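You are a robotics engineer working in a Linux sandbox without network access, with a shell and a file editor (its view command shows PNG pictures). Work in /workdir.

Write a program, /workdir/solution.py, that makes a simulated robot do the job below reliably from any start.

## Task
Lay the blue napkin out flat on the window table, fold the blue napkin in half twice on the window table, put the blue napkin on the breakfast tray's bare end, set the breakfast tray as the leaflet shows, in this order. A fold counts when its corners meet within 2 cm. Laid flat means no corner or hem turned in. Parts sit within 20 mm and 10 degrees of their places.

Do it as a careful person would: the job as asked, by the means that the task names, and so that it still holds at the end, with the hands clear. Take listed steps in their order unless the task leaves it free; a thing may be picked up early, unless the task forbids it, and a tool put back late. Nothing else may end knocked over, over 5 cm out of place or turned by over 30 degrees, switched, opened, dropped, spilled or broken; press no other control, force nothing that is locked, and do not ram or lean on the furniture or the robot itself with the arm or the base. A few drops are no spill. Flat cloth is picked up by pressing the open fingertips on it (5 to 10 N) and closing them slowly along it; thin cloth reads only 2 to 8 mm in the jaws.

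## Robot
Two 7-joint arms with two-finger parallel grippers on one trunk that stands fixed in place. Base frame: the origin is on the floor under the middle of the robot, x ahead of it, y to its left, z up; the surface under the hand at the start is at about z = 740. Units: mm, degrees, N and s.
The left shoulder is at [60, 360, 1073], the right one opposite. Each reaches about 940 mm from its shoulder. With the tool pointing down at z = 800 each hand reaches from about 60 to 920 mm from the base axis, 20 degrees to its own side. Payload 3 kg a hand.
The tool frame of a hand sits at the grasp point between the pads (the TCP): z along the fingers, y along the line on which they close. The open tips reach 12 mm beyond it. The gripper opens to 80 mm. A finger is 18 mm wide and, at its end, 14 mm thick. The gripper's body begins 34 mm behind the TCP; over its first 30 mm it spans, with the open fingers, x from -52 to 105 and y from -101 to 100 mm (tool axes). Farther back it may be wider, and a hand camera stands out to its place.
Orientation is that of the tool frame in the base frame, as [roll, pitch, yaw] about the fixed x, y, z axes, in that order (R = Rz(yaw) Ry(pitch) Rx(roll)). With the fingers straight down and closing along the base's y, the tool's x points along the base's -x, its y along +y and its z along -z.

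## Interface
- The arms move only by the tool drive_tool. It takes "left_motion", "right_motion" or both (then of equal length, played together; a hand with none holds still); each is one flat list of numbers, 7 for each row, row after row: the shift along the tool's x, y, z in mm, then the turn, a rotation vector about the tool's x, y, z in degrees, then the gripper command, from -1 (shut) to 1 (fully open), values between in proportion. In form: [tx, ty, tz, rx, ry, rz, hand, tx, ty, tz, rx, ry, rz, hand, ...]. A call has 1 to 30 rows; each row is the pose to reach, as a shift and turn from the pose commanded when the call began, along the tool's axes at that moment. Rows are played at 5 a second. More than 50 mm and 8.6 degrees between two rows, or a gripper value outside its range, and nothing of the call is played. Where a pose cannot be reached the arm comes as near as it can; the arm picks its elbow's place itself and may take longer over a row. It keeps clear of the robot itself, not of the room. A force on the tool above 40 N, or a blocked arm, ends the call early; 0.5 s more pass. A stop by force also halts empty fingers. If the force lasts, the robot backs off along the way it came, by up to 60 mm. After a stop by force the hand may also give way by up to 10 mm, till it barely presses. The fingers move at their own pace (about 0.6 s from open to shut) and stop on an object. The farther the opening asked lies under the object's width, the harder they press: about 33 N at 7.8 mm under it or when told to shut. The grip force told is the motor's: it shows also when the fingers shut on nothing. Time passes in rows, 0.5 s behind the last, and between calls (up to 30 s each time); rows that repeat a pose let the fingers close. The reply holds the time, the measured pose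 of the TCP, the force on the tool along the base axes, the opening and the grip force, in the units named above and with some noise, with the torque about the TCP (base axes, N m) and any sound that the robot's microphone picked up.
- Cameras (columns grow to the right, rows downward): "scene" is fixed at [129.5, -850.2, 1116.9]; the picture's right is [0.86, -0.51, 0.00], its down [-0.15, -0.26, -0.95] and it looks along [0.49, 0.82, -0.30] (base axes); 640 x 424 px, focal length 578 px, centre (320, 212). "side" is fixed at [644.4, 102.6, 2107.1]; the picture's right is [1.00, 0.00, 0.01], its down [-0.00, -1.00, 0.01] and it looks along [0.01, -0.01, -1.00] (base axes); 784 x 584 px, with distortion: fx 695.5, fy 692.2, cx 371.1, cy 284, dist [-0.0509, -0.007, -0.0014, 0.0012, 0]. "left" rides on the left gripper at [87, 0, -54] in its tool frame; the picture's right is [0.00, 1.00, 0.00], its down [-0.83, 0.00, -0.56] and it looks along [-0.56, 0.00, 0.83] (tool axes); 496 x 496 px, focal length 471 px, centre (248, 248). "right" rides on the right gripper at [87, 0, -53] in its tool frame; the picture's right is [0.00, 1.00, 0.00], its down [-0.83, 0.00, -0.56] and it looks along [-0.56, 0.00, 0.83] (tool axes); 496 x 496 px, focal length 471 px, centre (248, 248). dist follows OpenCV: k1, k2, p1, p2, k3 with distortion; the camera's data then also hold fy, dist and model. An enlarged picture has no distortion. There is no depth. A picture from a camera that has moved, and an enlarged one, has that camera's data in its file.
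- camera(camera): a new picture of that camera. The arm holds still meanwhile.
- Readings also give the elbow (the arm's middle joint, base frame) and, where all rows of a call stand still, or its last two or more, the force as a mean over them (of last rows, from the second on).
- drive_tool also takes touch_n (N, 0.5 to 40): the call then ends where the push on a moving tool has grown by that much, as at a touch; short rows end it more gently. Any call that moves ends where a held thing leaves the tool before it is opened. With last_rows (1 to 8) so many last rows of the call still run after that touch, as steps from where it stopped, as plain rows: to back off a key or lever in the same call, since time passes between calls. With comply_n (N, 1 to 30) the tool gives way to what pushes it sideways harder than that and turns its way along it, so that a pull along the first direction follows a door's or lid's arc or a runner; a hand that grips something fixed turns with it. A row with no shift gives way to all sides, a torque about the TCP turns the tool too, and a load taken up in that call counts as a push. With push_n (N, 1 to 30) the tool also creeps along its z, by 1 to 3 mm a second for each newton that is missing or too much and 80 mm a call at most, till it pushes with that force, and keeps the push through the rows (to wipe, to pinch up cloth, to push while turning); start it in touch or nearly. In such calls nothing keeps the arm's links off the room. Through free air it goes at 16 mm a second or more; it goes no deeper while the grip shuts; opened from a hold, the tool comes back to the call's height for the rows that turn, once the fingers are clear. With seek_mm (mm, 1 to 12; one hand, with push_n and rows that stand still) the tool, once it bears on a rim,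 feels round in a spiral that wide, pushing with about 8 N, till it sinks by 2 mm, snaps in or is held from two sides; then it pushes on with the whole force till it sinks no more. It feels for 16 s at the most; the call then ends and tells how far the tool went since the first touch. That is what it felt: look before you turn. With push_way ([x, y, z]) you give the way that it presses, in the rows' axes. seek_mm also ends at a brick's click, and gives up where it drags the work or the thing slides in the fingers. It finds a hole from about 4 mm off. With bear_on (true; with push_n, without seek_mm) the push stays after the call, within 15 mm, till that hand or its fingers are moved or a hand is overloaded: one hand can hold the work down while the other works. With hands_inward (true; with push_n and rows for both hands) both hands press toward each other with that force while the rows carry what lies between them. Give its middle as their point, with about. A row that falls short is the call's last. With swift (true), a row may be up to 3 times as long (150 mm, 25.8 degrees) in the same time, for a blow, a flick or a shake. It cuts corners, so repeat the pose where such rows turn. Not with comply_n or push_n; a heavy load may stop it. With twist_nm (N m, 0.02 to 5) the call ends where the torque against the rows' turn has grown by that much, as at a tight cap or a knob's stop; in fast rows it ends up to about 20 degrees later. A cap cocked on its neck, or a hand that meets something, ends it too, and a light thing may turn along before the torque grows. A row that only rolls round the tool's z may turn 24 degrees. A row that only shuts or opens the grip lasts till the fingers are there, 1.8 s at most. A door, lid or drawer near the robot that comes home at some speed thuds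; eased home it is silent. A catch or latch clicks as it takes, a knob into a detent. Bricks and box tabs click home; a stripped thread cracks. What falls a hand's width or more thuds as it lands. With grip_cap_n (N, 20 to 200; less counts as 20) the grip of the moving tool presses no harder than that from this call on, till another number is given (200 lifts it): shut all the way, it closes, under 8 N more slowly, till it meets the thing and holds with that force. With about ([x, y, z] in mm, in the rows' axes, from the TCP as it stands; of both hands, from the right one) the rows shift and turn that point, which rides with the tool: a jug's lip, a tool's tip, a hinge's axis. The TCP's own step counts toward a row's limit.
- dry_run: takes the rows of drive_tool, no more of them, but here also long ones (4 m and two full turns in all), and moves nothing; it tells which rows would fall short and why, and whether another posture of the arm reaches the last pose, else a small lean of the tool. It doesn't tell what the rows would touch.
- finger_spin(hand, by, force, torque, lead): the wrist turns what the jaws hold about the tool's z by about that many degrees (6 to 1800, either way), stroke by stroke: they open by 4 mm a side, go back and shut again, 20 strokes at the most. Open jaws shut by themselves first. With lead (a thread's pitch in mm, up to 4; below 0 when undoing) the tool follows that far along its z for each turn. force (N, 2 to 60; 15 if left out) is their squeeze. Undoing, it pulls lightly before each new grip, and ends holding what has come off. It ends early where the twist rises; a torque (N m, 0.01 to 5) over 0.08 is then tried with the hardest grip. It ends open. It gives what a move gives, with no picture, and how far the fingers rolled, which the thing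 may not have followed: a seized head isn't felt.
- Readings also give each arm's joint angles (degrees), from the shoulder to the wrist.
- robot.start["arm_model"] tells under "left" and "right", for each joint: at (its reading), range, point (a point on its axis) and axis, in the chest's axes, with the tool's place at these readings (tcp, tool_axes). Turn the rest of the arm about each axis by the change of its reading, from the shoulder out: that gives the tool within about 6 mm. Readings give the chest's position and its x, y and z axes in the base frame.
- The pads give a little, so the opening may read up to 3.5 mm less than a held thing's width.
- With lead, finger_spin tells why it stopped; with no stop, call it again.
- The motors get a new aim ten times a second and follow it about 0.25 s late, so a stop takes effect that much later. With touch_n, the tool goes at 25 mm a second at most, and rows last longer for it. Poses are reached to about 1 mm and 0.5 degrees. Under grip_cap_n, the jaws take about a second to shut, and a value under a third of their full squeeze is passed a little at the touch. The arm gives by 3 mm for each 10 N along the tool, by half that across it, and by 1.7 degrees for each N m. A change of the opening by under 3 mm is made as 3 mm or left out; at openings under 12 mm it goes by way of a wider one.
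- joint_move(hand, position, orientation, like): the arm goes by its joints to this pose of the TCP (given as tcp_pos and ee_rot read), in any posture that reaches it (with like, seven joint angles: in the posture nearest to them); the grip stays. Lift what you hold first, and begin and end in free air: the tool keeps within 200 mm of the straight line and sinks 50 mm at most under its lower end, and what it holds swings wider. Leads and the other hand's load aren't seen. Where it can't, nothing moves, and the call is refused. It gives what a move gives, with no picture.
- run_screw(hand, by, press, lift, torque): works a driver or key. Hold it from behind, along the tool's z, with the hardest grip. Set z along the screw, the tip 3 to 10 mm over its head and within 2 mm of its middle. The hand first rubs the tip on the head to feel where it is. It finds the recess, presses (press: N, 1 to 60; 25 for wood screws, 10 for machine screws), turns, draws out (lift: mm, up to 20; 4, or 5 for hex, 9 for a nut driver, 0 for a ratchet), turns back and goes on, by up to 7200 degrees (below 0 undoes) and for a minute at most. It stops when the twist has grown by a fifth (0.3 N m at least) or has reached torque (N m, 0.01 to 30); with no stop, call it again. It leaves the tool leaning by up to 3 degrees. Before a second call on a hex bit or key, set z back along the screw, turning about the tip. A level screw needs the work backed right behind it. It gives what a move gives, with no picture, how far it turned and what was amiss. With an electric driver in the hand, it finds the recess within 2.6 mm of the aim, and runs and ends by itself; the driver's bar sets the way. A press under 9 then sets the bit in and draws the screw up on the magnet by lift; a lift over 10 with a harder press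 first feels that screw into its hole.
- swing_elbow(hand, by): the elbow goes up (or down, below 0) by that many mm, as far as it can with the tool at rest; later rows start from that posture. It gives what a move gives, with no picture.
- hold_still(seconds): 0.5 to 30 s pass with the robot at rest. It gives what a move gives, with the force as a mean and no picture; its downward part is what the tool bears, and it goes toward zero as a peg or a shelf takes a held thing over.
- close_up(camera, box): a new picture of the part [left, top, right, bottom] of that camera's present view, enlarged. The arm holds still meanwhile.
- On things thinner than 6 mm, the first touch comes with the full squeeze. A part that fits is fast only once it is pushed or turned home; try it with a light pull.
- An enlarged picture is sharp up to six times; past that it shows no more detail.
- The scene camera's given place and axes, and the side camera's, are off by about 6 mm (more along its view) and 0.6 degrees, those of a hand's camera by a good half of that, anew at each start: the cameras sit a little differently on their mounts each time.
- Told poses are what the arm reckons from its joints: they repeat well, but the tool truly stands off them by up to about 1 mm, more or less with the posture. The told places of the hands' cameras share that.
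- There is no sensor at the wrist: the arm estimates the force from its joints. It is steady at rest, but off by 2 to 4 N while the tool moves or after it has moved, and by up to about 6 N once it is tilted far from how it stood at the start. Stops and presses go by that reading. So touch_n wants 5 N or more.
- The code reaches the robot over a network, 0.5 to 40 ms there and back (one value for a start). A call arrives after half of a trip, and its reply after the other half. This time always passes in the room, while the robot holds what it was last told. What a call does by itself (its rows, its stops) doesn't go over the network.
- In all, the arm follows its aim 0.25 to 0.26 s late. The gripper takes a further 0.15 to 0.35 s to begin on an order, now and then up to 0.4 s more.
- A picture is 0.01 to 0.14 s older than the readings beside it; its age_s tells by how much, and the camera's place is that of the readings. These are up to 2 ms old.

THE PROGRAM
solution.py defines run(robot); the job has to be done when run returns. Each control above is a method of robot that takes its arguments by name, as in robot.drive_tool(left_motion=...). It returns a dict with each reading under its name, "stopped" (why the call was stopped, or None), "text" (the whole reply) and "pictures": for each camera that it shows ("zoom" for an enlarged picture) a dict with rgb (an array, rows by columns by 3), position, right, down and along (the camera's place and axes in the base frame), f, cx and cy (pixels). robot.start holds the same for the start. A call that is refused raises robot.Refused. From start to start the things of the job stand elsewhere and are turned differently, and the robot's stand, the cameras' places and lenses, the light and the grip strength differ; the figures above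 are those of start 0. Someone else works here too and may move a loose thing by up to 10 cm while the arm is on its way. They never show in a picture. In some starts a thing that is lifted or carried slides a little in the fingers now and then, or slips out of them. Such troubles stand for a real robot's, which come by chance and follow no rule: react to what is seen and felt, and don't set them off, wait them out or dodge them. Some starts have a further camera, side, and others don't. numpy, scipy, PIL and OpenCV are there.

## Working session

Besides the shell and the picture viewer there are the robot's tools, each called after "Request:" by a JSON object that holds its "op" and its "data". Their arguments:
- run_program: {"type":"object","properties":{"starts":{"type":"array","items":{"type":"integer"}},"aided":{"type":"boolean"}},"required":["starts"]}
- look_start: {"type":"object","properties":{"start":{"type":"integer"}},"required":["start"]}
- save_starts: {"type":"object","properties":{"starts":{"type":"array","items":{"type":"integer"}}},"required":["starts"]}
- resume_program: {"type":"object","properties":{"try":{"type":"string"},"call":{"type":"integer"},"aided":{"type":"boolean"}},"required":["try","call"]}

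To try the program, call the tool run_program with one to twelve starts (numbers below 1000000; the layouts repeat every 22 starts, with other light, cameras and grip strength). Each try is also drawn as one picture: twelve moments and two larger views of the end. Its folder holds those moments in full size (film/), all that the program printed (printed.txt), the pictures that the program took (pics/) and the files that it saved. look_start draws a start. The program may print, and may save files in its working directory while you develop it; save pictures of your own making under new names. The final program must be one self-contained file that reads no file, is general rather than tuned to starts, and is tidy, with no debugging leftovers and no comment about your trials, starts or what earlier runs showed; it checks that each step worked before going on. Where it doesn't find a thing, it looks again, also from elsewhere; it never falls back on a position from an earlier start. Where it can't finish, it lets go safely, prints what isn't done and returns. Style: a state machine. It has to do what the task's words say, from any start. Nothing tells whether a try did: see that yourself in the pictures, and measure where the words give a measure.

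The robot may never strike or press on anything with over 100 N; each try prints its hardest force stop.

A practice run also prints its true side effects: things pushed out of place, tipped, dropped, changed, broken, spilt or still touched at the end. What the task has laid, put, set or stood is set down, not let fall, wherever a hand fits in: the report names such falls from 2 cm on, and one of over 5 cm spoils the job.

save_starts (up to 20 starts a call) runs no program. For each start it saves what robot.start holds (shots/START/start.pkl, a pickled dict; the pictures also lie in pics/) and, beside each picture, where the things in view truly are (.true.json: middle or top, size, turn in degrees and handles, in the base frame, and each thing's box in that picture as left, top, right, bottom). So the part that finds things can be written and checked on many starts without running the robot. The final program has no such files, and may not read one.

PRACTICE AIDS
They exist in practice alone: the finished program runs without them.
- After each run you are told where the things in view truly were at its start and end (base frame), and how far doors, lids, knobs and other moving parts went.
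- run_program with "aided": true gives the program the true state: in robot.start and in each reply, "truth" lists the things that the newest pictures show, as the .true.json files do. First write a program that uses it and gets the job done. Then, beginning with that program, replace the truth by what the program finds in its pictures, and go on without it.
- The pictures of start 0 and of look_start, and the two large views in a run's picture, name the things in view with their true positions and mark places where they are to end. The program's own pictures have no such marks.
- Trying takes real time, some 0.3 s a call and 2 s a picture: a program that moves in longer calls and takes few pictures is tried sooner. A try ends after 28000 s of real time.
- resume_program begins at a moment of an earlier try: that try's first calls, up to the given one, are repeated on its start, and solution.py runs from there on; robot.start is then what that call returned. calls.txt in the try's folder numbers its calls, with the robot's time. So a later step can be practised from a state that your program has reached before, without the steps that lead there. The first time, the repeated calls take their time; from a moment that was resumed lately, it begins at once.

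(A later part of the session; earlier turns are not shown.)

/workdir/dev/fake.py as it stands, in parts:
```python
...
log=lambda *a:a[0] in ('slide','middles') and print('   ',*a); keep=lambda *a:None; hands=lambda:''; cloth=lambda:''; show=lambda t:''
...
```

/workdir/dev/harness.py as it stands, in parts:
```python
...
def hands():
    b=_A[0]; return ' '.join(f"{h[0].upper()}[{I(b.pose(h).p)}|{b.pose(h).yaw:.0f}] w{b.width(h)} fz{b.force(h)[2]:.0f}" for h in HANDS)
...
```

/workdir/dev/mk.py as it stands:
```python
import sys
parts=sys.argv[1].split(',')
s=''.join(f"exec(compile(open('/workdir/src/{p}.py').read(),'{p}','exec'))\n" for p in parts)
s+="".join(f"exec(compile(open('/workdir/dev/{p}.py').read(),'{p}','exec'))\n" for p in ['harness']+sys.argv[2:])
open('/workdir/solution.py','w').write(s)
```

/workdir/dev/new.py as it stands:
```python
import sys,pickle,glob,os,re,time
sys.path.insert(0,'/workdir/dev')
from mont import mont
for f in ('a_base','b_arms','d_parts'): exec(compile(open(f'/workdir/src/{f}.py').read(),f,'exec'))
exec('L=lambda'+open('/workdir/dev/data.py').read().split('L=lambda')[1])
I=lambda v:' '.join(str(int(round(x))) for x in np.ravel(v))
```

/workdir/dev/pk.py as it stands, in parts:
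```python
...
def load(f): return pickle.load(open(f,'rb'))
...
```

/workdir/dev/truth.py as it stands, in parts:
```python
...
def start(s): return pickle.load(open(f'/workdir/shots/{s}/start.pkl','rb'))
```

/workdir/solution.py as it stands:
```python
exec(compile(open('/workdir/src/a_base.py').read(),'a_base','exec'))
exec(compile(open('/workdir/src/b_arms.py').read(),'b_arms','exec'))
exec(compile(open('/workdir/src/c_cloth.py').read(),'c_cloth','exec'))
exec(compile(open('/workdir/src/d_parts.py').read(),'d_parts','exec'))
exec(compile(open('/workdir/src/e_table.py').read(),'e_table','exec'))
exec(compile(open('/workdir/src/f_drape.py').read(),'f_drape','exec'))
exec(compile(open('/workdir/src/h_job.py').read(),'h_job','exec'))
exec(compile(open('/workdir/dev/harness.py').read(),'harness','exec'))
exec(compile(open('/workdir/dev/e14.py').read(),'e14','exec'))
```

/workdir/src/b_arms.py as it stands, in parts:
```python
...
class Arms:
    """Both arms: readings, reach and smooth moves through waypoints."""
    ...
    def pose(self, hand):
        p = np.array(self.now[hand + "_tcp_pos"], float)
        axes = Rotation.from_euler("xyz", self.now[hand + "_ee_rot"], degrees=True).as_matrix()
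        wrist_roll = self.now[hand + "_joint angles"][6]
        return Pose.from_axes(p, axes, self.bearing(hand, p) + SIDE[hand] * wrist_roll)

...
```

Request:
{"op": "run_program", "data": {"starts": [12,13,14,15,16,17,18,19,20,21,7,9], "aided": true}}

```text
start 12: the program ran to its end; ended at 398 s after 205 calls; force stops 0; side effects: none; picture: runs/051_start12/film.png
truly, at the start (base frame, mm): blue napkin middle [743.0, 76.0, 761.0], its own corners [[742.0, 99.0, 741.0], [833.0, 126.0, 750.0], [690.0, 36.0, 741.0], [637.0, 81.0, 745.0]], 19% lying open; window table top [925.0, 50.0, 740.0], turned -90.0 degrees; breakfast tray's bare end top [673.0, 375.0, 747.0], turned -90.0 degrees; coffee bowl middle [765.0, -225.0, 782.0], turned -90.0 degrees; egg cup middle [845.0, -383.0, 761.0], turned -50.0 degrees; butter pot middle [572.0, -167.0, 767.0], turned -28.0 degrees; boiled egg middle [715.0, -320.0, 780.0], turned -90.0 degrees; butter pot lid middle [626.0, -289.0, 767.0], turned 85.0 degrees; breakfast tray middle [745.0, 375.0, 750.0], turned -90.0 degrees
truly, at the end (base frame, mm): blue napkin middle [673.0, 373.0, 750.0], its own corners [[596.0, 291.0, 748.0], [592.0, 295.0, 750.0], [591.0, 294.0, 749.0], [587.0, 295.0, 749.0]], 26% lying open; window table top [925.0, 50.0, 740.0], turned -90.0 degrees; breakfast tray's bare end top [673.0, 375.0, 747.0], turned -90.0 degrees; coffee bowl middle [765.0, -225.0, 782.0], turned -90.0 degrees; egg cup middle [845.0, -383.0, 761.0], turned -50.0 degrees; butter pot middle [572.0, -167.0, 767.0], turned -28.0 degrees; boiled egg middle [715.0, -320.0, 780.0], turned -90.0 degrees; butter pot lid middle [626.0, -289.0, 767.0], turned 85.0 degrees; breakfast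 tray middle [745.0, 375.0, 750.0], turned -90.0 degrees; crockery board middle [710.0, -260.0, 751.0], turned -90.0 degrees

start 13: the program ran to its end; ended at 495 s after 240 calls; force stops 0; side effects: none; picture: runs/051_start13/film.png
truly, at the start (base frame, mm): blue napkin middle [748.0, 146.0, 760.0], its own corners [[712.0, 177.0, 741.0], [801.0, 240.0, 742.0], [715.0, 94.0, 754.0], [677.0, 50.0, 750.0]], 20% lying open; window table top [925.0, 150.0, 740.0], turned -90.0 degrees; breakfast tray's bare end top [673.0, 475.0, 747.0], turned -90.0 degrees; coffee bowl middle [765.0, -125.0, 782.0], turned -90.0 degrees; egg cup middle [781.0, -317.0, 761.0], turned 28.0 degrees; butter pot middle [560.0, -155.0, 760.0], turned -169.0 degrees; boiled egg middle [715.0, -220.0, 780.0], turned -90.0 degrees; butter pot lid middle [648.0, -133.0, 767.0], turned -157.0 degrees; crockery board middle [710.0, -160.0, 751.0], turned -90.0 degrees; breakfast tray middle [745.0, 475.0, 750.0], turned -90.0 degrees
truly, at the end (base frame, mm): blue napkin middle [732.0, 266.0, 750.0], its own corners [[894.0, 276.0, 741.0], [656.0, 214.0, 740.0], [565.0, 137.0, 745.0], [708.0, 336.0, 743.0]], 31% lying open; window table top [925.0, 150.0, 740.0], turned -90.0 degrees; breakfast tray's bare end top [673.0, 475.0, 747.0], turned -90.0 degrees; coffee bowl middle [765.0, -125.0, 782.0], turned -90.0 degrees; egg cup middle [781.0, -317.0, 761.0], turned 28.0 degrees; butter pot middle [560.0, -155.0, 760.0], turned -169.0 degrees; boiled egg middle [715.0, -220.0, 780.0], turned -90.0 degrees; butter pot lid middle [648.0, -133.0, 767.0], turned -157.0 degrees; crockery board middle [710.0, -160.0, 751.0], turned -90.0 degrees
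fold_once: the jaws have not got the hem flat
fold_once: the jaws have not got the hem flat

start 14: the program ran to its end; ended at 688 s after 350 calls; force stops 0; side effects: none; picture: runs/051_start14/film.png
truly, at the start (base frame, mm): blue napkin middle [774.0, 54.0, 759.0], its own corners [[782.0, 84.0, 741.0], [830.0, 149.0, 749.0], [733.0, 0.0, 752.0], [704.0, -36.0, 749.0]], 17% lying open; window table top [925.0, 50.0, 740.0], turned -90.0 degrees; breakfast tray's bare end top [673.0, 375.0, 747.0], turned -90.0 degrees; coffee bowl middle [765.0, -225.0, 782.0], turned -90.0 degrees; egg cup middle [800.0, -378.0, 767.0], turned -107.0 degrees; butter pot middle [707.0, -409.0, 760.0], turned 106.0 degrees; boiled egg middle [715.0, -320.0, 780.0], turned -90.0 degrees; butter pot lid middle [643.0, -258.0, 767.0], turned 80.0 degrees; crockery board middle [710.0, -260.0, 751.0], turned -90.0 degrees; breakfast tray middle [745.0, 375.0, 750.0], turned -90.0 degrees
truly, at the end (base frame, mm): blue napkin middle [667.0, 371.0, 750.0], its own corners [[591.0, 290.0, 748.0], [586.0, 295.0, 758.0], [586.0, 292.0, 754.0], [589.0, 291.0, 754.0]], 26% lying open; window table top [925.0, 50.0, 740.0], turned -90.0 degrees; breakfast tray's bare end top [673.0, 375.0, 747.0], turned -90.0 degrees; coffee bowl middle [765.0, -225.0, 782.0], turned -90.0 degrees; egg cup middle [800.0, -378.0, 767.0], turned -107.0 degrees; butter pot middle [707.0, -409.0, 760.0], turned 106.0 degrees; boiled egg middle [715.0, -320.0, 780.0], turned -90.0 degrees; butter pot lid middle [643.0, -258.0, 767.0], turned 80.0 degrees; breakfast tray middle [745.0, 375.0, 750.0], turned -90.0 degrees; crockery board middle [710.0, -260.0, 751.0],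 turned -90.0 degrees

start 15: the program ran to its end; ended at 502 s after 247 calls; force stops 0; side effects: none; picture: runs/051_start15/film.png
truly, at the start (base frame, mm): blue napkin middle [788.0, 131.0, 760.0], its own corners [[804.0, 164.0, 741.0], [862.0, 207.0, 746.0], [741.0, 88.0, 757.0], [693.0, 63.0, 757.0]], 20% lying open; window table top [925.0, 150.0, 740.0], turned -90.0 degrees; breakfast tray's bare end top [673.0, 475.0, 747.0], turned -90.0 degrees; coffee bowl middle [765.0, -125.0, 782.0], turned -90.0 degrees; egg cup middle [872.0, -201.0, 761.0], turned 88.0 degrees; butter pot middle [742.0, -315.0, 760.0], turned -137.0 degrees; boiled egg middle [715.0, -220.0, 780.0], turned -90.0 degrees; butter pot lid middle [626.0, -173.0, 767.0], turned -179.0 degrees; crockery board middle [710.0, -160.0, 751.0], turned -90.0 degrees; breakfast tray middle [745.0, 475.0, 750.0], turned -90.0 degrees
truly, at the end (base frame, mm): blue napkin middle [747.0, 265.0, 752.0], its own corners [[851.0, 229.0, 741.0], [774.0, 301.0, 741.0], [571.0, 152.0, 741.0], [687.0, 218.0, 762.0]], 27% lying open; window table top [925.0, 150.0, 740.0], turned -90.0 degrees; breakfast tray's bare end top [673.0, 475.0, 747.0], turned -90.0 degrees; coffee bowl middle [765.0, -125.0, 782.0], turned -90.0 degrees; egg cup middle [872.0, -201.0, 761.0], turned 88.0 degrees; butter pot middle [742.0, -315.0, 760.0], turned -137.0 degrees; boiled egg middle [715.0, -220.0, 780.0], turned -90.0 degrees; butter pot lid middle [626.0, -173.0, 767.0], turned -179.0 degrees; crockery board middle [710.0, -160.0, 751.0], turned -90.0 degrees

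start 16: the program ran to its end; ended at 711 s after 397 calls; force stops 0; side effects: none; picture: runs/051_start16/film.png
truly, at the start (base frame, mm): blue napkin middle [752.0, 150.0, 760.0], its own corners [[763.0, 183.0, 741.0], [830.0, 225.0, 742.0], [713.0, 99.0, 755.0], [647.0, 91.0, 752.0]], 21% lying open; window table top [925.0, 150.0, 740.0], turned -90.0 degrees; breakfast tray's bare end top [673.0, 475.0, 747.0], turned -90.0 degrees; coffee bowl middle [771.0, -129.0, 782.0], turned -90.0 degrees; egg cup middle [597.0, -281.0, 767.0], turned 108.0 degrees; butter pot middle [590.0, -30.0, 760.0], turned 33.0 degrees; boiled egg middle [720.0, -224.0, 780.0], turned -90.0 degrees; butter pot lid middle [629.0, -188.0, 767.0], turned -145.0 degrees; crockery board middle [715.0, -164.0, 751.0], turned -90.0 degrees
truly, at the end (base frame, mm): blue napkin middle [660.0, 143.0, 741.0], its own corners [[824.0, 236.0, 744.0], [826.0, 208.0, 744.0], [500.0, 202.0, 719.0], [498.0, 225.0, 719.0]], 50% lying open; window table top [925.0, 150.0, 740.0], turned -90.0 degrees; breakfast tray's bare end top [673.0, 475.0, 747.0], turned -90.0 degrees; coffee bowl middle [771.0, -129.0, 782.0], turned -90.0 degrees; egg cup middle [597.0, -281.0, 767.0], turned 108.0 degrees; butter pot middle [590.0, -30.0, 760.0], turned 33.0 degrees; boiled egg middle [720.0, -224.0, 780.0], turned -90.0 degrees; butter pot lid middle [629.0, -188.0, 767.0], turned -145.0 degrees; crockery board middle [715.0, -164.0, 751.0], turned -90.0 degrees
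fold_again: the napkin is not in sight
release_napkin: row 1 steps farther than a row can; nothing moved
release_napkin: row 1 steps farther than a row can; nothing moved
release_napkin: row 1 steps farther than a row can; nothing moved
release_napkin: row 1 steps farther than a row can; nothing moved
release_napkin: row 1 steps farther than a row can; nothing moved
release_napkin: row 1 steps farther than a row can; nothing moved
release_napkin: row 1 steps farther than a row can; nothing moved
release_napkin: row 1 steps farther than a row can; nothing moved
take_neighbour: a hand has not come down on the napkin
fold_again: the napkin is not in sight
release_napkin: row 1 steps farther than a row can; nothing moved
release_napkin: row 1 steps farther than a row can; nothing moved
release_napkin: row 1 steps farther than a row can; nothing moved
release_napkin: row 1 steps farther than a row can; nothing moved
release_napkin: row 1 steps farther than a row can; nothing moved
release_napkin: row 1 steps farther than a row can; nothing moved
release_napkin: row 1 steps farther than a row can; nothing moved
release_napkin: row 1 steps farther than a row can; nothing moved

start 17: the program ran to its end; ended at 545 s after 271 calls; force stops 0; side effects: none; picture: runs/051_start17/film.png
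truly, at the start (base frame, mm): blue napkin middle [724.0, 178.0, 759.0], its own corners [[720.0, 205.0, 741.0], [766.0, 282.0, 751.0], [693.0, 138.0, 753.0], [658.0, 84.0, 757.0]], 18% lying open; window table top [925.0, 150.0, 740.0], turned -90.0 degrees; breakfast tray's bare end top [673.0, 475.0, 747.0], turned -90.0 degrees; coffee bowl middle [765.0, -125.0, 782.0], turned -90.0 degrees; egg cup middle [814.0, -273.0, 769.0], turned -158.0 degrees; butter pot middle [571.0, -84.0, 766.0], turned -85.0 degrees; boiled egg middle [715.0, -220.0, 780.0], turned -90.0 degrees; butter pot lid middle [625.0, -229.0, 767.0], turned 86.0 degrees; breakfast tray middle [745.0, 475.0, 750.0], turned -90.0 degrees
truly, at the end (base frame, mm): blue napkin middle [668.0, 478.0, 751.0], its own corners [[592.0, 405.0, 760.0], [585.0, 394.0, 751.0], [586.0, 396.0, 750.0], [594.0, 407.0, 748.0]], 26% lying open; window table top [925.0, 150.0, 740.0], turned -90.0 degrees; breakfast tray's bare end top [673.0, 475.0, 747.0], turned -90.0 degrees; coffee bowl middle [765.0, -125.0, 782.0], turned -90.0 degrees; egg cup middle [814.0, -273.0, 769.0], turned -158.0 degrees; butter pot middle [571.0, -84.0, 766.0], turned -85.0 degrees; boiled egg middle [715.0, -220.0, 780.0], turned -90.0 degrees; butter pot lid middle [625.0, -229.0, 767.0], turned 86.0 degrees; breakfast tray middle [745.0, 475.0, 750.0], turned -90.0 degrees; crockery board middle [710.0, -160.0, 751.0], turned -90.0 degrees

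start 18: the program ran to its end; ended at 559 s after 281 calls; force stops 0; side effects: none; picture: runs/051_start18/film.png
truly, at the start (base frame, mm): blue napkin middle [712.0, 45.0, 757.0], its own corners [[698.0, 82.0, 742.0], [768.0, 139.0, 759.0], [676.0, -24.0, 741.0], [629.0, -14.0, 741.0]], 22% lying open; window table top [925.0, 50.0, 740.0], turned -90.0 degrees; breakfast tray's bare end top [673.0, 375.0, 747.0], turned -90.0 degrees; coffee bowl middle [765.0, -225.0, 782.0], turned -90.0 degrees; egg cup middle [794.0, -353.0, 773.0], turned 167.0 degrees; butter pot middle [642.0, -394.0, 760.0], turned 21.0 degrees; boiled egg middle [715.0, -320.0, 780.0], turned -90.0 degrees; butter pot lid middle [632.0, -305.0, 767.0], turned -90.0 degrees; crockery board middle [710.0, -260.0, 751.0], turned -90.0 degrees; breakfast tray middle [745.0, 375.0, 750.0], turned -90.0 degrees
truly, at the end (base frame, mm): blue napkin middle [805.0, 175.0, 759.0], its own corners [[807.0, 237.0, 741.0], [707.0, 225.0, 741.0], [758.0, 208.0, 767.0], [846.0, 143.0, 759.0]], 19% lying open; window table top [925.0, 50.0, 740.0], turned -90.0 degrees; breakfast tray's bare end top [673.0, 375.0, 747.0], turned -90.0 degrees; coffee bowl middle [765.0, -225.0, 782.0], turned -90.0 degrees; egg cup middle [794.0, -353.0, 773.0], turned 167.0 degrees; butter pot middle [642.0, -394.0, 760.0], turned 21.0 degrees; boiled egg middle [715.0, -320.0, 780.0], turned -90.0 degrees; butter pot lid middle [632.0, -305.0, 767.0], turned -90.0 degrees; crockery board middle [710.0, -260.0, 751.0], turned -90.0 degrees
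truly, parts that move: brown carton left bottom flap turns from 90 (shut) to 0 (open) degrees: 0 at the start, 0 to 0 on the way, 0 at the end; brown carton front bottom flap turns from 90 (shut) to 0 (open) degrees: 0 at the start, 0 to 0 on the way, 0 at the end; brown carton back bottom flap turns from 90 (shut) to 0 (open) degrees: 0 at the start, 0 to 0 on the way, 0 at the end
take_neighbour: no place on the napkin's rim can be pinched
lay_toward: the napkin has slipped out

start 19: the program ran to its end; ended at 456 s after 238 calls; force stops 3, the hardest at 40 N; side effects: none; picture: runs/051_start19/film.png
truly, at the start (base frame, mm): blue napkin middle [749.0, 33.0, 759.0], its own corners [[738.0, 65.0, 741.0], [835.0, 109.0, 744.0], [734.0, -38.0, 741.0], [662.0, -30.0, 741.0]], 21% lying open; window table top [925.0, 50.0, 740.0], turned -90.0 degrees; breakfast tray's bare end top [673.0, 375.0, 747.0], turned -90.0 degrees; coffee bowl middle [765.0, -225.0, 782.0], turned -90.0 degrees; egg cup middle [552.0, -258.0, 761.0], turned -81.0 degrees; butter pot middle [592.0, -128.0, 760.0], turned 71.0 degrees; boiled egg middle [762.0, -334.0, 779.0], turned 167.0 degrees; butter pot lid middle [632.0, -305.0, 767.0], turned -90.0 degrees; crockery board middle [710.0, -260.0, 751.0], turned -90.0 degrees; breakfast tray middle [745.0, 375.0, 750.0], turned -90.0 degrees
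truly, at the end (base frame, mm): blue napkin middle [675.0, 372.0, 750.0], its own corners [[605.0, 278.0, 748.0], [601.0, 297.0, 752.0], [601.0, 293.0, 752.0], [600.0, 305.0, 762.0]], 28% lying open; window table top [925.0, 50.0, 740.0], turned -90.0 degrees; breakfast tray's bare end top [673.0, 375.0, 747.0], turned -90.0 degrees; coffee bowl middle [765.0, -225.0, 782.0], turned -90.0 degrees; egg cup middle [552.0, -258.0, 761.0], turned -81.0 degrees; butter pot middle [592.0, -128.0, 760.0], turned 71.0 degrees; boiled egg middle [762.0, -334.0, 779.0], turned 167.0 degrees; butter pot lid middle [632.0, -305.0, 767.0], turned -90.0 degrees; breakfast tray middle [745.0, 375.0, 750.0], turned -90.0 degrees; crockery board middle [710.0, -260.0, 751.0], turned -90.0 degrees
truly, parts that move: brown carton left bottom flap turns from 90 (shut) to 0 (open) degrees: 0 at the start, 0 to 0 on the way, 0 at the end; brown carton front bottom flap turns from 90 (shut) to 0 (open) degrees: 0 at the start, 0 to 0 on the way, 0 at the end; brown carton back bottom flap turns from 90 (shut) to 0 (open) degrees: 0 at the start, 0 to 0 on the way, 0 at the end; brown carton right bottom flap turns from 90 (shut) to 0 (open) degrees: -0 at the start, -0 to -0 on the way, -0 at the end

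start 20: the program ran to its end; ended at 502 s after 261 calls; force stops 0; side effects: none; picture: runs/051_start20/film.png
truly, at the start (base frame, mm): blue napkin middle [765.0, -26.0, 758.0], its own corners [[758.0, 8.0, 741.0], [855.0, 34.0, 743.0], [709.0, -93.0, 741.0], [655.0, -81.0, 754.0]], 21% lying open; window table top [925.0, -50.0, 740.0], turned -90.0 degrees; breakfast tray's bare end top [673.0, 275.0, 747.0], turned -90.0 degrees; coffee bowl middle [765.0, -325.0, 782.0], turned -90.0 degrees; egg cup middle [790.0, -515.0, 761.0], turned -173.0 degrees; butter pot middle [575.0, -247.0, 760.0], turned -71.0 degrees; boiled egg middle [715.0, -420.0, 780.0], turned -90.0 degrees; butter pot lid middle [632.0, -405.0, 767.0], turned -90.0 degrees; breakfast tray middle [745.0, 275.0, 750.0], turned -90.0 degrees; crockery board middle [710.0, -360.0, 751.0], turned -90.0 degrees; breakfast leaflet middle [1077.0, -12.0, 873.0], turned -87.0 degrees
truly, at the end (base frame, mm): blue napkin middle [665.0, 279.0, 750.0], its own corners [[584.0, 196.0, 748.0], [583.0, 202.0, 748.0], [591.0, 199.0, 748.0], [585.0, 203.0, 756.0]], 25% lying open; window table top [925.0, -50.0, 740.0], turned -90.0 degrees; breakfast tray's bare end top [673.0, 277.0, 747.0], turned -90.0 degrees; coffee bowl middle [765.0, -325.0, 782.0], turned -90.0 degrees; egg cup middle [790.0, -515.0, 761.0], turned -173.0 degrees; butter pot middle [575.0, -247.0, 760.0], turned -71.0 degrees; boiled egg middle [715.0, -420.0, 780.0], turned -90.0 degrees; butter pot lid middle [632.0, -405.0, 767.0], turned -90.0 degrees; breakfast tray middle [745.0, 276.0, 750.0], turned -90.0 degrees; crockery board middle [710.0, -360.0, 751.0], turned -90.0 degrees
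truly, parts that move: brown carton left bottom flap turns from 90 (shut) to 0 (open) degrees: 0 at the start, 0 to 0 on the way, 0 at the end; brown carton front bottom flap turns from 90 (shut) to 0 (open) degrees: 0 at the start, 0 to 0 on the way, 0 at the end; brown carton back bottom flap turns from 90 (shut) to 0 (open) degrees: 0 at the start, 0 to 0 on the way, 0 at the end; brown carton right bottom flap turns from 90 (shut) to 0 (open) degrees: -0 at the start, -0 to -0 on the way, -0 at the end

start 21: the program ran to its end; ended at 509 s after 238 calls; force stops 0; side effects: none; picture: runs/051_start21/film.png
truly, at the start (base frame, mm): blue napkin middle [741.0, 91.0, 758.0], its own corners [[763.0, 126.0, 741.0], [825.0, 158.0, 746.0], [693.0, 47.0, 755.0], [644.0, 24.0, 745.0]], 20% lying open; window table top [925.0, 100.0, 740.0], turned -90.0 degrees; breakfast tray's bare end top [673.0, 425.0, 747.0], turned -90.0 degrees; coffee bowl middle [765.0, -175.0, 782.0], turned -90.0 degrees; egg cup middle [806.0, -349.0, 761.0], turned -108.0 degrees; butter pot middle [546.0, -129.0, 760.0], turned 178.0 degrees; boiled egg middle [715.0, -270.0, 780.0], turned -90.0 degrees; butter pot lid middle [614.0, -237.0, 767.0], turned -34.0 degrees; crockery board middle [710.0, -210.0, 751.0], turned -90.0 degrees; breakfast tray middle [745.0, 425.0, 750.0], turned -90.0 degrees
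truly, at the end (base frame, mm): blue napkin middle [731.0, 219.0, 749.0], its own corners [[839.0, 198.0, 741.0], [681.0, 179.0, 751.0], [539.0, 137.0, 741.0], [657.0, 223.0, 740.0]], 32% lying open; window table top [925.0, 100.0, 740.0], turned -90.0 degrees; breakfast tray's bare end top [673.0, 425.0, 747.0], turned -90.0 degrees; coffee bowl middle [765.0, -175.0, 782.0], turned -90.0 degrees; egg cup middle [806.0, -349.0, 761.0], turned -108.0 degrees; butter pot middle [546.0, -129.0, 760.0], turned 178.0 degrees; boiled egg middle [715.0, -270.0, 780.0], turned -90.0 degrees; butter pot lid middle [614.0, -237.0, 767.0], turned -34.0 degrees; crockery board middle [710.0, -210.0, 751.0], turned -90.0 degrees

start 7: the program ran to its end; ended at 503 s after 246 calls; force stops 16, the hardest at 84 N; side effects: none; picture: runs/051_start7/film.png
truly, at the start (base frame, mm): blue napkin middle [719.0, 51.0, 758.0], its own corners [[718.0, 83.0, 741.0], [783.0, 136.0, 746.0], [671.0, -26.0, 741.0], [620.0, -3.0, 748.0]], 21% lying open; window table top [925.0, 50.0, 740.0], turned -90.0 degrees; breakfast tray's bare end top [673.0, 375.0, 747.0], turned -90.0 degrees; coffee bowl middle [772.0, -230.0, 782.0], turned -83.0 degrees; egg cup middle [847.0, -376.0, 761.0], turned -125.0 degrees; butter pot middle [565.0, -222.0, 766.0], turned 66.0 degrees; boiled egg middle [772.0, -331.0, 779.0], turned -5.0 degrees; butter pot lid middle [631.0, -315.0, 767.0], turned -88.0 degrees; breakfast tray middle [745.0, 375.0, 750.0], turned -90.0 degrees; crockery board middle [707.0, -267.0, 751.0], turned -88.0 degrees
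truly, at the end (base frame, mm): blue napkin middle [763.0, 171.0, 751.0], its own corners [[596.0, 67.0, 741.0], [709.0, 143.0, 758.0], [890.0, 150.0, 741.0], [677.0, 134.0, 741.0]], 26% lying open; window table top [925.0, 50.0, 740.0], turned -90.0 degrees; breakfast tray's bare end top [673.0, 375.0, 747.0], turned -90.0 degrees; coffee bowl middle [772.0, -230.0, 782.0], turned -83.0 degrees; egg cup middle [847.0, -376.0, 761.0], turned -125.0 degrees; butter pot middle [565.0, -222.0, 766.0], turned 66.0 degrees; boiled egg middle [772.0, -331.0, 779.0], turned -5.0 degrees; butter pot lid middle [631.0, -315.0, 767.0], turned -88.0 degrees; crockery board middle [707.0, -267.0, 751.0], turned -88.0 degrees
take_corner: the pinch has missed the napkin
fold_again: a hand has met something at the table's edge
fold_again: a hand has met something at the table's edge
fold_again: the jaws have not got the hem flat

start 9: the program ran to its end; ended at 374 s after 195 calls; force stops 0; side effects: none; picture: runs/051_start9/film.png
truly, at the start (base frame, mm): blue napkin middle [684.0, 140.0, 760.0], its own corners [[674.0, 174.0, 741.0], [752.0, 217.0, 742.0], [643.0, 74.0, 741.0], [596.0, 64.0, 750.0]], 20% lying open; window table top [925.0, 150.0, 740.0], turned -90.0 degrees; breakfast tray's bare end top [673.0, 475.0, 747.0], turned -90.0 degrees; coffee bowl middle [765.0, -125.0, 782.0], turned -90.0 degrees; egg cup middle [768.0, -319.0, 761.0], turned -17.0 degrees; butter pot middle [624.0, -300.0, 760.0], turned 30.0 degrees; boiled egg middle [715.0, -220.0, 780.0], turned -90.0 degrees; butter pot lid middle [615.0, -132.0, 767.0], turned 123.0 degrees; crockery board middle [710.0, -160.0, 751.0], turned -90.0 degrees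; breakfast tray middle [745.0, 475.0, 750.0], turned -90.0 degrees
truly, at the end (base frame, mm): blue napkin middle [672.0, 473.0, 749.0], its own corners [[593.0, 392.0, 748.0], [591.0, 397.0, 751.0], [589.0, 396.0, 750.0], [590.0, 393.0, 750.0]], 26% lying open; window table top [925.0, 150.0, 740.0], turned -90.0 degrees; breakfast tray's bare end top [673.0, 475.0, 747.0], turned -90.0 degrees; coffee bowl middle [765.0, -125.0, 782.0], turned -90.0 degrees; egg cup middle [768.0, -319.0, 761.0], turned -17.0 degrees; butter pot middle [624.0, -300.0, 760.0], turned 30.0 degrees; boiled egg middle [715.0, -220.0, 780.0], turned -90.0 degrees; butter pot lid middle [615.0, -132.0, 767.0], turned 123.0 degrees; breakfast tray middle [745.0, 475.0, 750.0], turned -90.0 degrees; crockery board middle [710.0, -160.0, 751.0], turned -90.0 degrees
```

```bash
cd /workdir; python dev/sum.py 051
```

```text
7 |#12 13s L.21 miss SB:the pinch has missed |#19 25s L.2 d403/91/165 side165 open.67 miss miss taut277 toward.9 |#71 129s L.82 slid.97 |#80 148s L.98[6,3,1,6]FLAT |#105 208s F1g9,11(167x331/171x336) |#137 267s F1g9,9(332x165/337x169) SB:a hand has met something at the ta |#154 306s F1g8,9(309x165/312x169) |#161 318s F1g9,9(332x166/336x169) SB:a hand has met something at the ta |#179 353s F1g9,9(311x166/314x169) SB:the jaws have not got the hem flat |#203 403s F1g5,9(273x166/278x170) d233/87/107 |#219 440s L.17 d355/81/107 d354/73/101 d352/67/103 |#246 503s L.26
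9 |#12 11s L.2 d306/93/199 |#28 39s L.36 d386/93/194 side134 open.58 taut257 toward.85 |#64 114s L.8 slid.99 |#71 127s L.99[3,5,3,5]FLAT |#96 180s F1g3,12(165x330/171x341) |#128 238s F1g4,8(331x165/336x169) |#153 294s F2g14(169x165/171x169) |#172 330s F2g11(162x165/167x169) |#194 374s FTg6(162x165/165x170)
12 |#12 15s L.19 d282/93/175 |#29 45s L.28 d389/92/190 side190 open.65 miss taut253 toward.92 |#74 134s L.84 slid1.0 |#81 147s L1.0[6,3,6,0]FLAT |#106 202s F1g1,6(162x330/172x337) |#138 261s F1g1,5(329x161/334x169) |#163 318s F2g14(166x162/170x168) |#182 354s F2g12(161x164/171x167) |#204 398s FTg10(162x163/170x168)
13 |#12 11s L.2 d293/83/259 |#28 42s L.26 d288/90/307 |#44 71s L.28 d294/62/108 |#60 100s L.3 d375/81/109 d403/51/107 d393/61/108 |#87 158s L.27 d392/60/107 d388/62/109 d399/74/100 side100 open.38 taut270 toward.85 |#134 266s L.81 slid.96 |#141 280s L.96[7,-1,3,-2]FLAT SB:the jaws have not got the hem flat |#160 320s L.96[1,0,4,-1] slid.96 |#167 334s L.96[8,-1,2,-2]FLAT SB:the jaws have not got the hem flat |#186 374s L.94[2,-1,4,-1] 326,-179 d367/71/104 d368/55/104 d364/62/104 |#213 437s L.25 d383/75/108 d381/72/109 d393/66/98 |#240 495s L.31
14 |#12 10s L.17 d288/97/302 |#28 38s L.29 d389/99/208 side208 open.58 taut227 toward.72 |#65 114s L.69 222,177 taut193 away.74 |#82 149s L.77 307,9 taut245 toward.83 |#97 179s L.75 slid.91 |#104 192s L.91[5,12,-12,4] 316,-179 298,0 taut239 toward.86 |#119 222s L.76 slid.9 |#127 238s L.91[5,9,-9,8] 320,-180 298,-2 taut238 toward.81 |#142 270s L.74 slid.91 |#150 289s L.91[4,8,-11,9] 324,-180 293,-2 d351/102/310 |#166 320s L.43 d339/98/108 |#182 351s L.31 d360/100/153 side153 open.4 taut255 toward.81 |#219 425s L.76 slid.97 |#226 439s L.97[4,12,6,1]FLAT |#251 496s F1g11,21(166x330/169x342) |#283 554s F1g11,22(331x166/339x167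) |#308 609s F2g13(169x165/173x172) |#327 644s F2g9(165x165/173x168) |#349 688s FTg12(161x169/164x171)
15 |#12 13s L.2 d250/100/195 |#28 42s L.21 d251/108/81 |#44 71s L.18 d242/118/106 |#60 102s L.2 d326/64/108 d336/63/87 d324/63/109 |#87 161s L.31 d326/101/110 |#103 192s L.31 d320/50/107 |#119 220s L.27 d390/60/108 d373/47/108 d391/71/99 side99 open.37 taut258 toward.44 |#166 319s L.38 d388/57/98 d387/55/101 d383/64/108 |#193 379s L.3 d336/52/106 d335/53/105 d346/51/107 |#220 442s L.24 d379/54/100 d377/52/107 d381/48/108 |#247 502s L.27
16 |#12 11s L.21 d307/93/215 |#28 48s L.34 d392/94/205 side133 open.58 taut266 toward.9 |#65 125s L.82 slid.98 |#72 137s L.98[4,1,2,2]FLAT |#97 192s F1g8,9(167x330/171x339) |#129 250s F1g6,11(330x164/339x169) SB: is not in sight SB:row 1 steps farther than a row can SB:row 1 steps farther than a row can SB:row 1 steps farther than a row can SB:row 1 steps farther than a row can SB:row 1 steps farther than a row can SB:row 1 steps farther than a row can SB:row 1 steps farther than a row can SB:row 1 steps farther than a row can |#181 337s F1g55,83(252x164/263x175) |#188 348s F1g56,91(297x163/304x175) |#197 364s F1g45,67(330x163/360x178) d405/81/97 d390/91/166 side166 open.63 SB:a hand has not come down on |#236 444s L.67 330,29 taut281 toward.88 |#251 474s L.81 slid.98 |#258 486s L.97[1,7,3,5]FLAT |#283 540s F1g10,20(170x330/176x343) |#315 600s F1g10,28(330x171/336x176) SB: is not in sight SB:row 1 steps farther than a row can SB:row 1 steps farther than a row can SB:row 1 steps farther than a row can SB:row 1 steps farther than a row can SB:row 1 steps farther than a row can SB:row 1 steps farther than a row can SB:row 1 steps farther than a row can SB:row 1 steps farther than a row can |#367 686s F1g23,28(210x174/220x178) |#374 700s F1g25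,28(257x171/260x177) |#381 711s F1g23,28(302x170/305x178)
17 |#12 12s L.18 d248/90/272 |#29 44s L.2 d342/69/103 d343/49/192 d331/51/190 |#56 104s L.28 d373/80/106 d383/63/109 d389/50/120 |#83 165s L.29 d379/87/87 d389/89/107 d372/83/107 side107 open.41 taut252 toward.89 |#131 266s L.82 slid.97 |#139 285s L.97[6,1,8,1]FLAT |#164 339s F1g12,25(169x330/175x343) |#196 397s F1g14,21(330x168/340x174) |#221 454s F2g19(167x169/171x174) |#240 491s F2g18(157x168/164x171) |#262 535s FTg16(171x167/176x169) |#270 545s FTg16(170x167/175x169)
18 |#12 11s L.22 d331/82/172 |#28 40s L.33 d378/96/208 side208 open.68 taut255 toward.9 |#65 116s L.81 209,-177 taut185 away.65 |#80 149s L.68 203,-178 d366/97/207 side207 open.52 SB:no pl |#108 208s L.56 274,22 taut242 toward.85 |#122 234s L.8 slid.98 |#129 247s L.98[4,4,19,1] d367/100/187 side187 open.59 taut253 toward.82 |#165 320s L.76 slid.96 |#172 333s L.95[1,35,5,4] d378/94/159 side159 open.45 taut239 toward.7 |#211 411s L.66 d272/79/107 |#228 444s L.25 d365/105/105 d365/105/106 d358/101/106 side106 open.56 taut261 SB: has slipped out |#281 558s L.19
19 |#12 10s L.21 d403/94/152 side152 open.56 taut276 toward.85 |#49 84s L.83 slid.98 |#56 98s L.97[1,13,1,2] d376/55/110 d375/99/158 side158 open.58 taut265 toward.89 |#99 189s L.86 slid.97 |#106 201s L.97[1,1,-5,3]FLAT |#131 255s F1g4,14(164x330/171x342) |#163 313s F1g2,12(332x164/335x169) |#188 368s F2g30(168x165/172x173) |#207 403s F2g26(164x166/168x170) |#229 446s FTg31(180x168/186x180) |#237 456s FTg31(180x169/185x179)
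20 |#12 11s L.21 d301/90/104 |#28 40s L.3 d328/81/96 |#44 71s L.31 d391/89/244 side244 open.63 miss miss taut226 toward.77 |#97 174s L.71 slid.86 |#104 192s L.87 277,177 279,-1 taut270 toward.84 |#121 224s L.78 slid.99 |#129 242s L.99[2,5,-1,4]FLAT |#154 297s F1g7,12(165x330/169x340) |#186 354s F1g6,12(331x158/338x163) |#211 411s F2g13(161x157/164x161) |#230 448s F2g13(156x157/158x162) |#252 490s FTg11(168x157/173x159) |#260 502s FTg11(167x157/173x160)
21 |#12 11s L.2 d316/72/99 |#28 42s L.27 d355/90/108 d353/90/107 d343/72/107 |#55 107s L.27 d366/66/186 d352/93/107 d380/92/123 side123 open.54 taut252 toward.76 |#103 212s L.69 slid.87 |#112 235s L.88 296,-178 293,-2 taut246 toward.76 |#126 265s L.72 slid.86 |#134 282s L.87 315,-5 276,-179 taut281 toward.75 |#149 315s L.69 slid.84 |#157 331s L.84 268,-179 278,-4 d392/51/109 d388/51/109 d374/58/231 |#184 390s L.34 d353/87/103 d360/70/108 d380/49/108 |#211 450s L.28 d378/53/109 d381/52/110 d387/49/177 |#238 509s L.32
```

```bash
cd /workdir && grep -nE "^#1(3[7-9]|4[0-9]|5[0-4]) " runs/051_start7/log.txt | cut -c1-250 | head -14; grep survey runs/051_start*/log.txt | awk '{printf "%s %s %s %s; ",$1,$5,$7,$9}' | sed 's/runs.051_start//g; s/.log.txt:#[0-9]*//g'; echo; grep -E "^#1(4[0-9]|5[0-9]) " runs/051_start16/log.txt | cut -c1-220 | head -8
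```

```text
39:#137 267s LOOK 1 size 332 165 span 337 169 sides 163 333 162 329 diag 368 370 cuts 0 0 3 2 dent 6 c 715 59 a2 flat False gaps 9 9 321 329 329 337 | 551 132 742, 872 144 742, 880 147 741, 543 137 741 open 0.51
40:#137 267s shove ['799 118 755 -58 0 0', '605 -2 755 62 0 0']
41:#141 275s shoved L[755 60 754|-60] w0.0 fz7 R[557 -52 754|60] w0.0 fz9 | 509 84 738, 829 86 742, 837 89 741, 503 89 731 open 0.51
42:#148 292s   STOP stopped in row 4 (right hand): the force on the tool passed its limit at 54 N (the readings are from after the stop); the commanded pose is now the measured one L[505 71 748|-96] w44.0 fz-5 R[510 -65 738|95] w50.4 fz1
43:#148 292s SETBACK a hand has met something at the table's edge L[505 71 748|-96] w44.0 fz-5 R[510 -65 738|95] w50.4 fz1
44:#149 293s   STOP stopped in row 2 (right hand): the force on the tool passed its limit at 84 N (the readings are from after the stop); the commanded pose is now the measured one L[505 70 757|-96] w44.0 fz-5 R[510 -65 740|95] w52.4 fz-9
45:#150 294s   STOP stopped (right hand): the force on the tool passed its limit at 41 N (the readings are from after the stop); the commanded pose is now the measured one L[505 71 755|-96] w44.0 fz-4 R[511 -74 758|91] w50.4 fz0
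46:#151 296s   STOP stopped (left hand): the force on the tool passed its limit at 41 N (the readings are from after the stop); the commanded pose is now the measured one L[510 87 767|-93] w44.0 fz-3 R[511 -73 757|91] w53.2 fz0
47:#154 306s LOOK 1 size 309 165 span 312 169 sides 161 309 162 306 diag 347 348 cuts 0 0 4 4 dent 7 c 680 5 a0 flat False gaps 8 9 323 327 330 334 | 505 82 737, 828 85 742, 835 88 741, 501 87 730 open 0.51
48:#154 306s shove ['765 62 755 -30 10 -6', '580 -53 755 60 0 0']
12 525.0 52 59; 13 524.0 152 160; 14 525.0 52 60; 15 527.0 152 159; 16 525.0 154 174; 17 523.0 154 161; 18 525.0 54 62; 19 528.0 54 75; 20 524.0 -48 -36; 21 525.0 104 112; 7 529.0 52 60; 9 525.0 154 162; 
#140 286s   NOTE ['left hand out of reach, approached as far as the arm can: row 6 (row 6: joint 2, 7 at its end (1 is at the shoulder); short by 10.0 mm and 1.0 degrees)']
#142 290s clamped L[506 185 743|-95] w1.7 fz5 R[507 51 742|95] w2.3 fz1 | 498 201 744, 828 193 741, 825 203 741, 519 198 712 open 0.5
#143 291s   NOTE ['right hand out of reach, approached as far as the arm can: row 2 (row 2: the arm would meet the other arm; short by 8.0 mm and 2.0 degrees)']
#144 293s   NOTE ['left hand out of reach, approached as far as the arm can: row 3 (row 3: joint 5, 7 at its end (1 is at the shoulder); short by 9.0 mm and 4.0 degrees)']
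#144 293s dragged L[504 182 825|-93] w1.7 fz4 R[502 52 829|94] w2.3 fz-1 | 496 198 828, 798 191 741, 795 201 741, 498 133 708 open 0.45
#145 293s   NOTE ['left hand out of reach, approached as far as the arm can: row 1 (row 1: joint 5, 7 at its end (1 is at the shoulder); short by 10.0 mm and 3.0 degrees)']
#145 293s over L[504 182 825|-93] w1.7 fz4 R[511 52 831|94] w2.3 fz0 | 496 197 828, 799 191 741, 795 201 741, 504 130 709 open 0.45
#146 293s SETBACK the napkin is not in sight L[504 182 825|-93] w1.7 fz4 R[511 52 831|94] w2.3 fz0
```

```bash
cd /workdir && cat dev/fk.py | head -70; python - <<'E'
import pickle
d=pickle.load(open('/workdir/shots/0/start.pkl','rb'))
print(d['arm_model']['left']['range'],d['arm_model']['right']['range'])
E
sed -n '136,143p' runs/051_start16/calls.txt; cat dev/e8.py; ls runs/051_start16/p14*
```

```text
src=open('/workdir/dev/fake.py').read().split("if __name__")[0]; exec(src)
log=lambda *a:None
import sys
Draper.see_corner=lambda s,h,e:e
for st in [int(x) for x in sys.argv[1:]]:
    r,a,w=world(st); d=Draper(w); y=w.lane; print('\nstart',st,w.middle,y,end=' ')
    def step(name,f):
        t=r.t; c=time.time()
        try: x=f()
        except Setback as e: x=e
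        print(' ',name,x or '',f'{r.t-t:.0f}s gap {r.worst:.0f}',end=';'); r.worst=999; w.withdraw(*HANDS,left=Pose(d.point(15,10,380)))
    step('init',lambda:0)
    step('fold1',lambda:d.fold(square(vec(708,y),(325,325),3)))
    step('turn',lambda:d.turn(square(vec(620,y),(165,325),3)))
    step('fold2',lambda:d.fold(square(vec(708,y),(325,165),-3)))
    step('shift',lambda:d.shift(square(vec(620,y-np.clip(y,-65,65)),(170,165),-3),w.tray.point((-72,0))))
    step('settle',lambda:d.shove(square(w.tray.point((-85,0)),(170,165),-3),{'left':vec(0,0)},w.tray.point((-72,0)),3))
[[-164.0, 164.0], [-99.0, 99.0], [-164.0, 164.0], [6.0, 174.0], [-164.0, 164.0], [-33.0, 179.0], [-209.0, 119.0]] [[-164.0, 164.0], [-99.0, 99.0], [-164.0, 164.0], [6.0, 174.0], [-164.0, 164.0], [-33.0, 179.0], [-209.0, 119.0]]
136 267.0 s joint_move
137 270.7 s joint_move
138 277.2 s drive_tool
139 284.4 s drive_tool
140 286.2 s drive_tool
141 287.9 s drive_tool
142 290.4 s drive_tool
143 291.4 s drive_tool
def run(robot):
    j=restore(robot,f'{RUN}_start{START}'); d=j.draper
    log('edge',j.place.edge); j.folds=variant(); j.run(j.inspect_napkin)
RUN=open('/workdir/dev/RUN').read().strip()
def dev_stop(job,name): return name in('take_hem','take_corner')
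runs/051_start16/p146_left.pkl
```

```bash
cd /workdir && echo 051 > dev/RUN && cat > dev/e15.py <<'E'
_c2=Arms.call
def call2(s,control,**a):
    r=_c2(s,control,**a)
    if abs(s.pose('left').lean[0])>60: log(control,hands(),I(s.now['left_joint angles']),'/',I(s.now['right_joint angles']))
    return r
Arms.call=call2
def dev_stop(job,name): return name in('take_hem','take_corner','release_napkin') or job.folds==2
E
sed -i 's/^RUN=open/_RUN=open/; s/{RUN}/{_RUN}/' dev/e8.py; echo 1 > dev/queue.txt; python dev/mk.py a_base,b_arms,c_cloth,d_parts,e_table,f_drape,h_job e8 e15; cat dev/fake.py | head -60
```

```text
# kinematic stand-in for catching errors and refused rows before a real run
exec(open('/workdir/dev/new.py').read())
for f in ('c_cloth','e_table','f_drape'): exec(compile(open(f'/workdir/src/{f}.py').read(),f,'exec'))
log=lambda *a:a[0] in ('slide','middles') and print('   ',*a); keep=lambda *a:None; hands=lambda:''; cloth=lambda:''; show=lambda t:''
NEAR=False
class Fake:
    Refused=RuntimeError
    def __init__(s,start):
        s.start=L(f'/workdir/shots/{start}/start.pkl'); s.now=dict(s.start); s.t=0; s.worst=9e9; s.held=2.0; s.a=s.w=None
    def drive_tool(s,**k):
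        tr={}
        for h in HANDS:
            m=k.get(h+'_motion'); p=np.array(s.now[h+'_tcp_pos']); R=Rotation.from_euler('xyz',s.now[h+'_ee_rot'],degrees=True)
            if m is None: continue
            m=np.reshape(m,(-1,7)); assert len(m)<=30; prev=np.zeros(7); yaw=s.a.pose(h).yaw; tr[h]=[]
            for r in m:
                assert norm(r[:3]-prev[:3])<=50 and (Rotation.from_rotvec(prev[3:6],degrees=True).inv()*Rotation.from_rotvec(r[3:6],degrees=True)).magnitude()<=np.radians(8.6),'row too long'
                prev=r; Q=R*Rotation.from_rotvec(r[3:6],degrees=True); P=Pose.from_axes(p+R.apply(r[:3]),Q.as_matrix(),yaw); yaw=P.yaw; tr[h].append(P)
            if any(not s.a.can_roll(h,P) or s.a.stretch(h,P)>s.a.STRETCH+6 for P in tr[h]): print('   reach!',h,[(I(P.p),round(P.yaw),round(s.a.stretch(h,P))) for P in tr[h] if not s.a.can_roll(h,P) or s.a.stretch(h,P)>s.a.STRETCH+6][0])
            s.now[h+'_tcp_pos']=list(P.p); s.now[h+'_ee_rot']=list(Q.as_euler('xyz',degrees=True)); s.now[h+'_width']=max(s.held,(r[6]+1)*40)
            s.now[h+'_joint angles']=[0]*6+[SIDE[h]*(yaw-s.a.bearing(h,P.p))]; s.now[h+'_force']=[0,0,k.get('push_n',0)]
        n=len(next(iter(tr.values()))); s.t+=n*.2+.5
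        for i in range(n):
            P=[tr[h][i] if h in tr else s.a.pose(h) for h in HANDS]
            if s.w: s.worst=min([s.worst]+[t.gap(q.carry(HAND_BODY)) for q in P for t in s.w.others()]+[s.w.tray.rim_gap(q.carry(HAND_BODY)) for q in P])
            if NEAR and not s.a.apart(*P): print('   near!',[I([*p.p,p.yaw,*p.lean]) for p in P]); break
        return {**{k:v for k,v in s.now.items() if k!='pictures'},'stopped':None}
    def joint_move(s,hand,position,orientation,like):
        s.now[hand+'_tcp_pos']=position; s.now[hand+'_ee_rot']=orientation; s.now[hand+'_joint angles']=[0]*6+[like[6] if like[4]==0 else -70]; s.t+=4.5
        return {k:v for k,v in s.now.items() if k!='pictures'}
def world(start):
    r=Fake(start); a=r.a=Arms(r); w=Workplace(a); T={t['name']:t for f in glob.glob(f'/workdir/shots/{start}/pics/*.true.json') for t in __import__('json').load(open(f))['things']}
    y0=T['window table']['top'][1]; t=w.tray=Tray.__new__(Tray); t.centre=vec(745,y0+325); t.length,t.width=370,250; t.along=vec(1,0); t.low=t.centre-(185,125); t.high=t.centre+(185,125)
    w.edge,w.middle,w.far=523,y0,965
    for sh,n in zip((BOWL,CUP,EGG,POT,LID),NAMES.values()):
        if n in T: c=T[n]['centre']; w.things[sh]=sh.standing(c,c[2]-sh.height/2)
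    r.w=w; return r,a,w
def square(c,size,ang=0):
    o=Outline.__new__(Outline); g=np.mgrid[-size[0]/2:size[0]/2,-size[1]/2:size[1]/2].reshape(2,-1).T; o.points=g@spin(ang)[:2,:2].T+c; o.rim=o.points[:5]; o.sure=np.ones(5); return Sheet(o)
if __name__=='__main__':
  seen=set()
  for st in range(22):
    r,a,w=world(st); y0=w.middle
    if y0 in seen: continue
    seen.add(y0); d=Draper(w); print('start',st,y0)
    def step(name,f):
        t=r.t; c=time.time()
        try: x=f()
        except Setback as e: x=e
        print(' ',name,x,f'{r.t-t:.0f}s cpu {time.time()-c:.1f}'); w.withdraw(*HANDS,left=Pose(d.point(15,20,380)))
    for style in '':
        step('toward '+style,lambda:d.take_hem(Hem(vec(560,y0+172),vec(565,y0-152),vec(1,0)),style) and d.lay_toward())
        step('far away '+style,lambda:d.take_hem(Hem(vec(870,y0+172),vec(865,y0-152),vec(-1,0)),style) and d.lay_away())
    step('short',lambda:d.take_hem(Hem(vec(640,y0+100),vec(565,y0-60),unit(vec(160,-75)))) and d.lay_away())
    step('slide',lambda:d.slide(Hem(vec(775,y0+172),vec(775,y0-152),vec(-1,0))))
    step('fold1',lambda:d.fold_once(square(vec(710,y0+10),(325,325),3)))
    step('fold2',lambda:d.fold_again(square(vec(710,y0+35),(325,165),-3)))
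    step('shift',lambda:d.shift(square(vec(695,y0+35),(170,165),-3),w.tray.point((-72,0)),747))
```

Request:
{"op": "resume_program", "data": {"try": "051_start16", "call": 128, "aided": true}}

```text
start 16: the program ran to its end; ended at 296 s after 18 calls; force stops 0; side effects: napkin is still touched; picture: runs/052_start16/film.png
truly, at the start (base frame, mm): blue napkin middle [752.0, 150.0, 760.0], its own corners [[763.0, 183.0, 741.0], [830.0, 225.0, 742.0], [713.0, 99.0, 755.0], [647.0, 91.0, 752.0]], 21% lying open; window table top [925.0, 150.0, 740.0], turned -90.0 degrees; breakfast tray's bare end top [673.0, 475.0, 747.0], turned -90.0 degrees; coffee bowl middle [771.0, -129.0, 782.0], turned -90.0 degrees; egg cup middle [597.0, -281.0, 767.0], turned 108.0 degrees; butter pot middle [590.0, -30.0, 760.0], turned 33.0 degrees; boiled egg middle [720.0, -224.0, 780.0], turned -90.0 degrees; butter pot lid middle [629.0, -188.0, 767.0], turned -145.0 degrees; crockery board middle [715.0, -164.0, 751.0], turned -90.0 degrees
truly, at the end (base frame, mm): blue napkin middle [638.0, 115.0, 757.0], its own corners [[499.0, 197.0, 827.0], [799.0, 192.0, 741.0], [795.0, 202.0, 741.0], [513.0, 130.0, 710.0]], 45% lying open; window table top [925.0, 150.0, 740.0], turned -90.0 degrees; breakfast tray's bare end top [673.0, 475.0, 747.0], turned -90.0 degrees; coffee bowl middle [771.0, -129.0, 782.0], turned -90.0 degrees; egg cup middle [597.0, -281.0, 767.0], turned 108.0 degrees; butter pot middle [590.0, -30.0, 760.0], turned 33.0 degrees; boiled egg middle [720.0, -224.0, 780.0], turned -90.0 degrees; butter pot lid middle [629.0, -188.0, 767.0], turned -145.0 degrees; crockery board middle [715.0, -164.0, 751.0], turned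 -90.0 degrees; breakfast tray middle [745.0, 475.0, 750.0], turned -90.0 degrees
variant 1
fold_again: the napkin is not in sight
```

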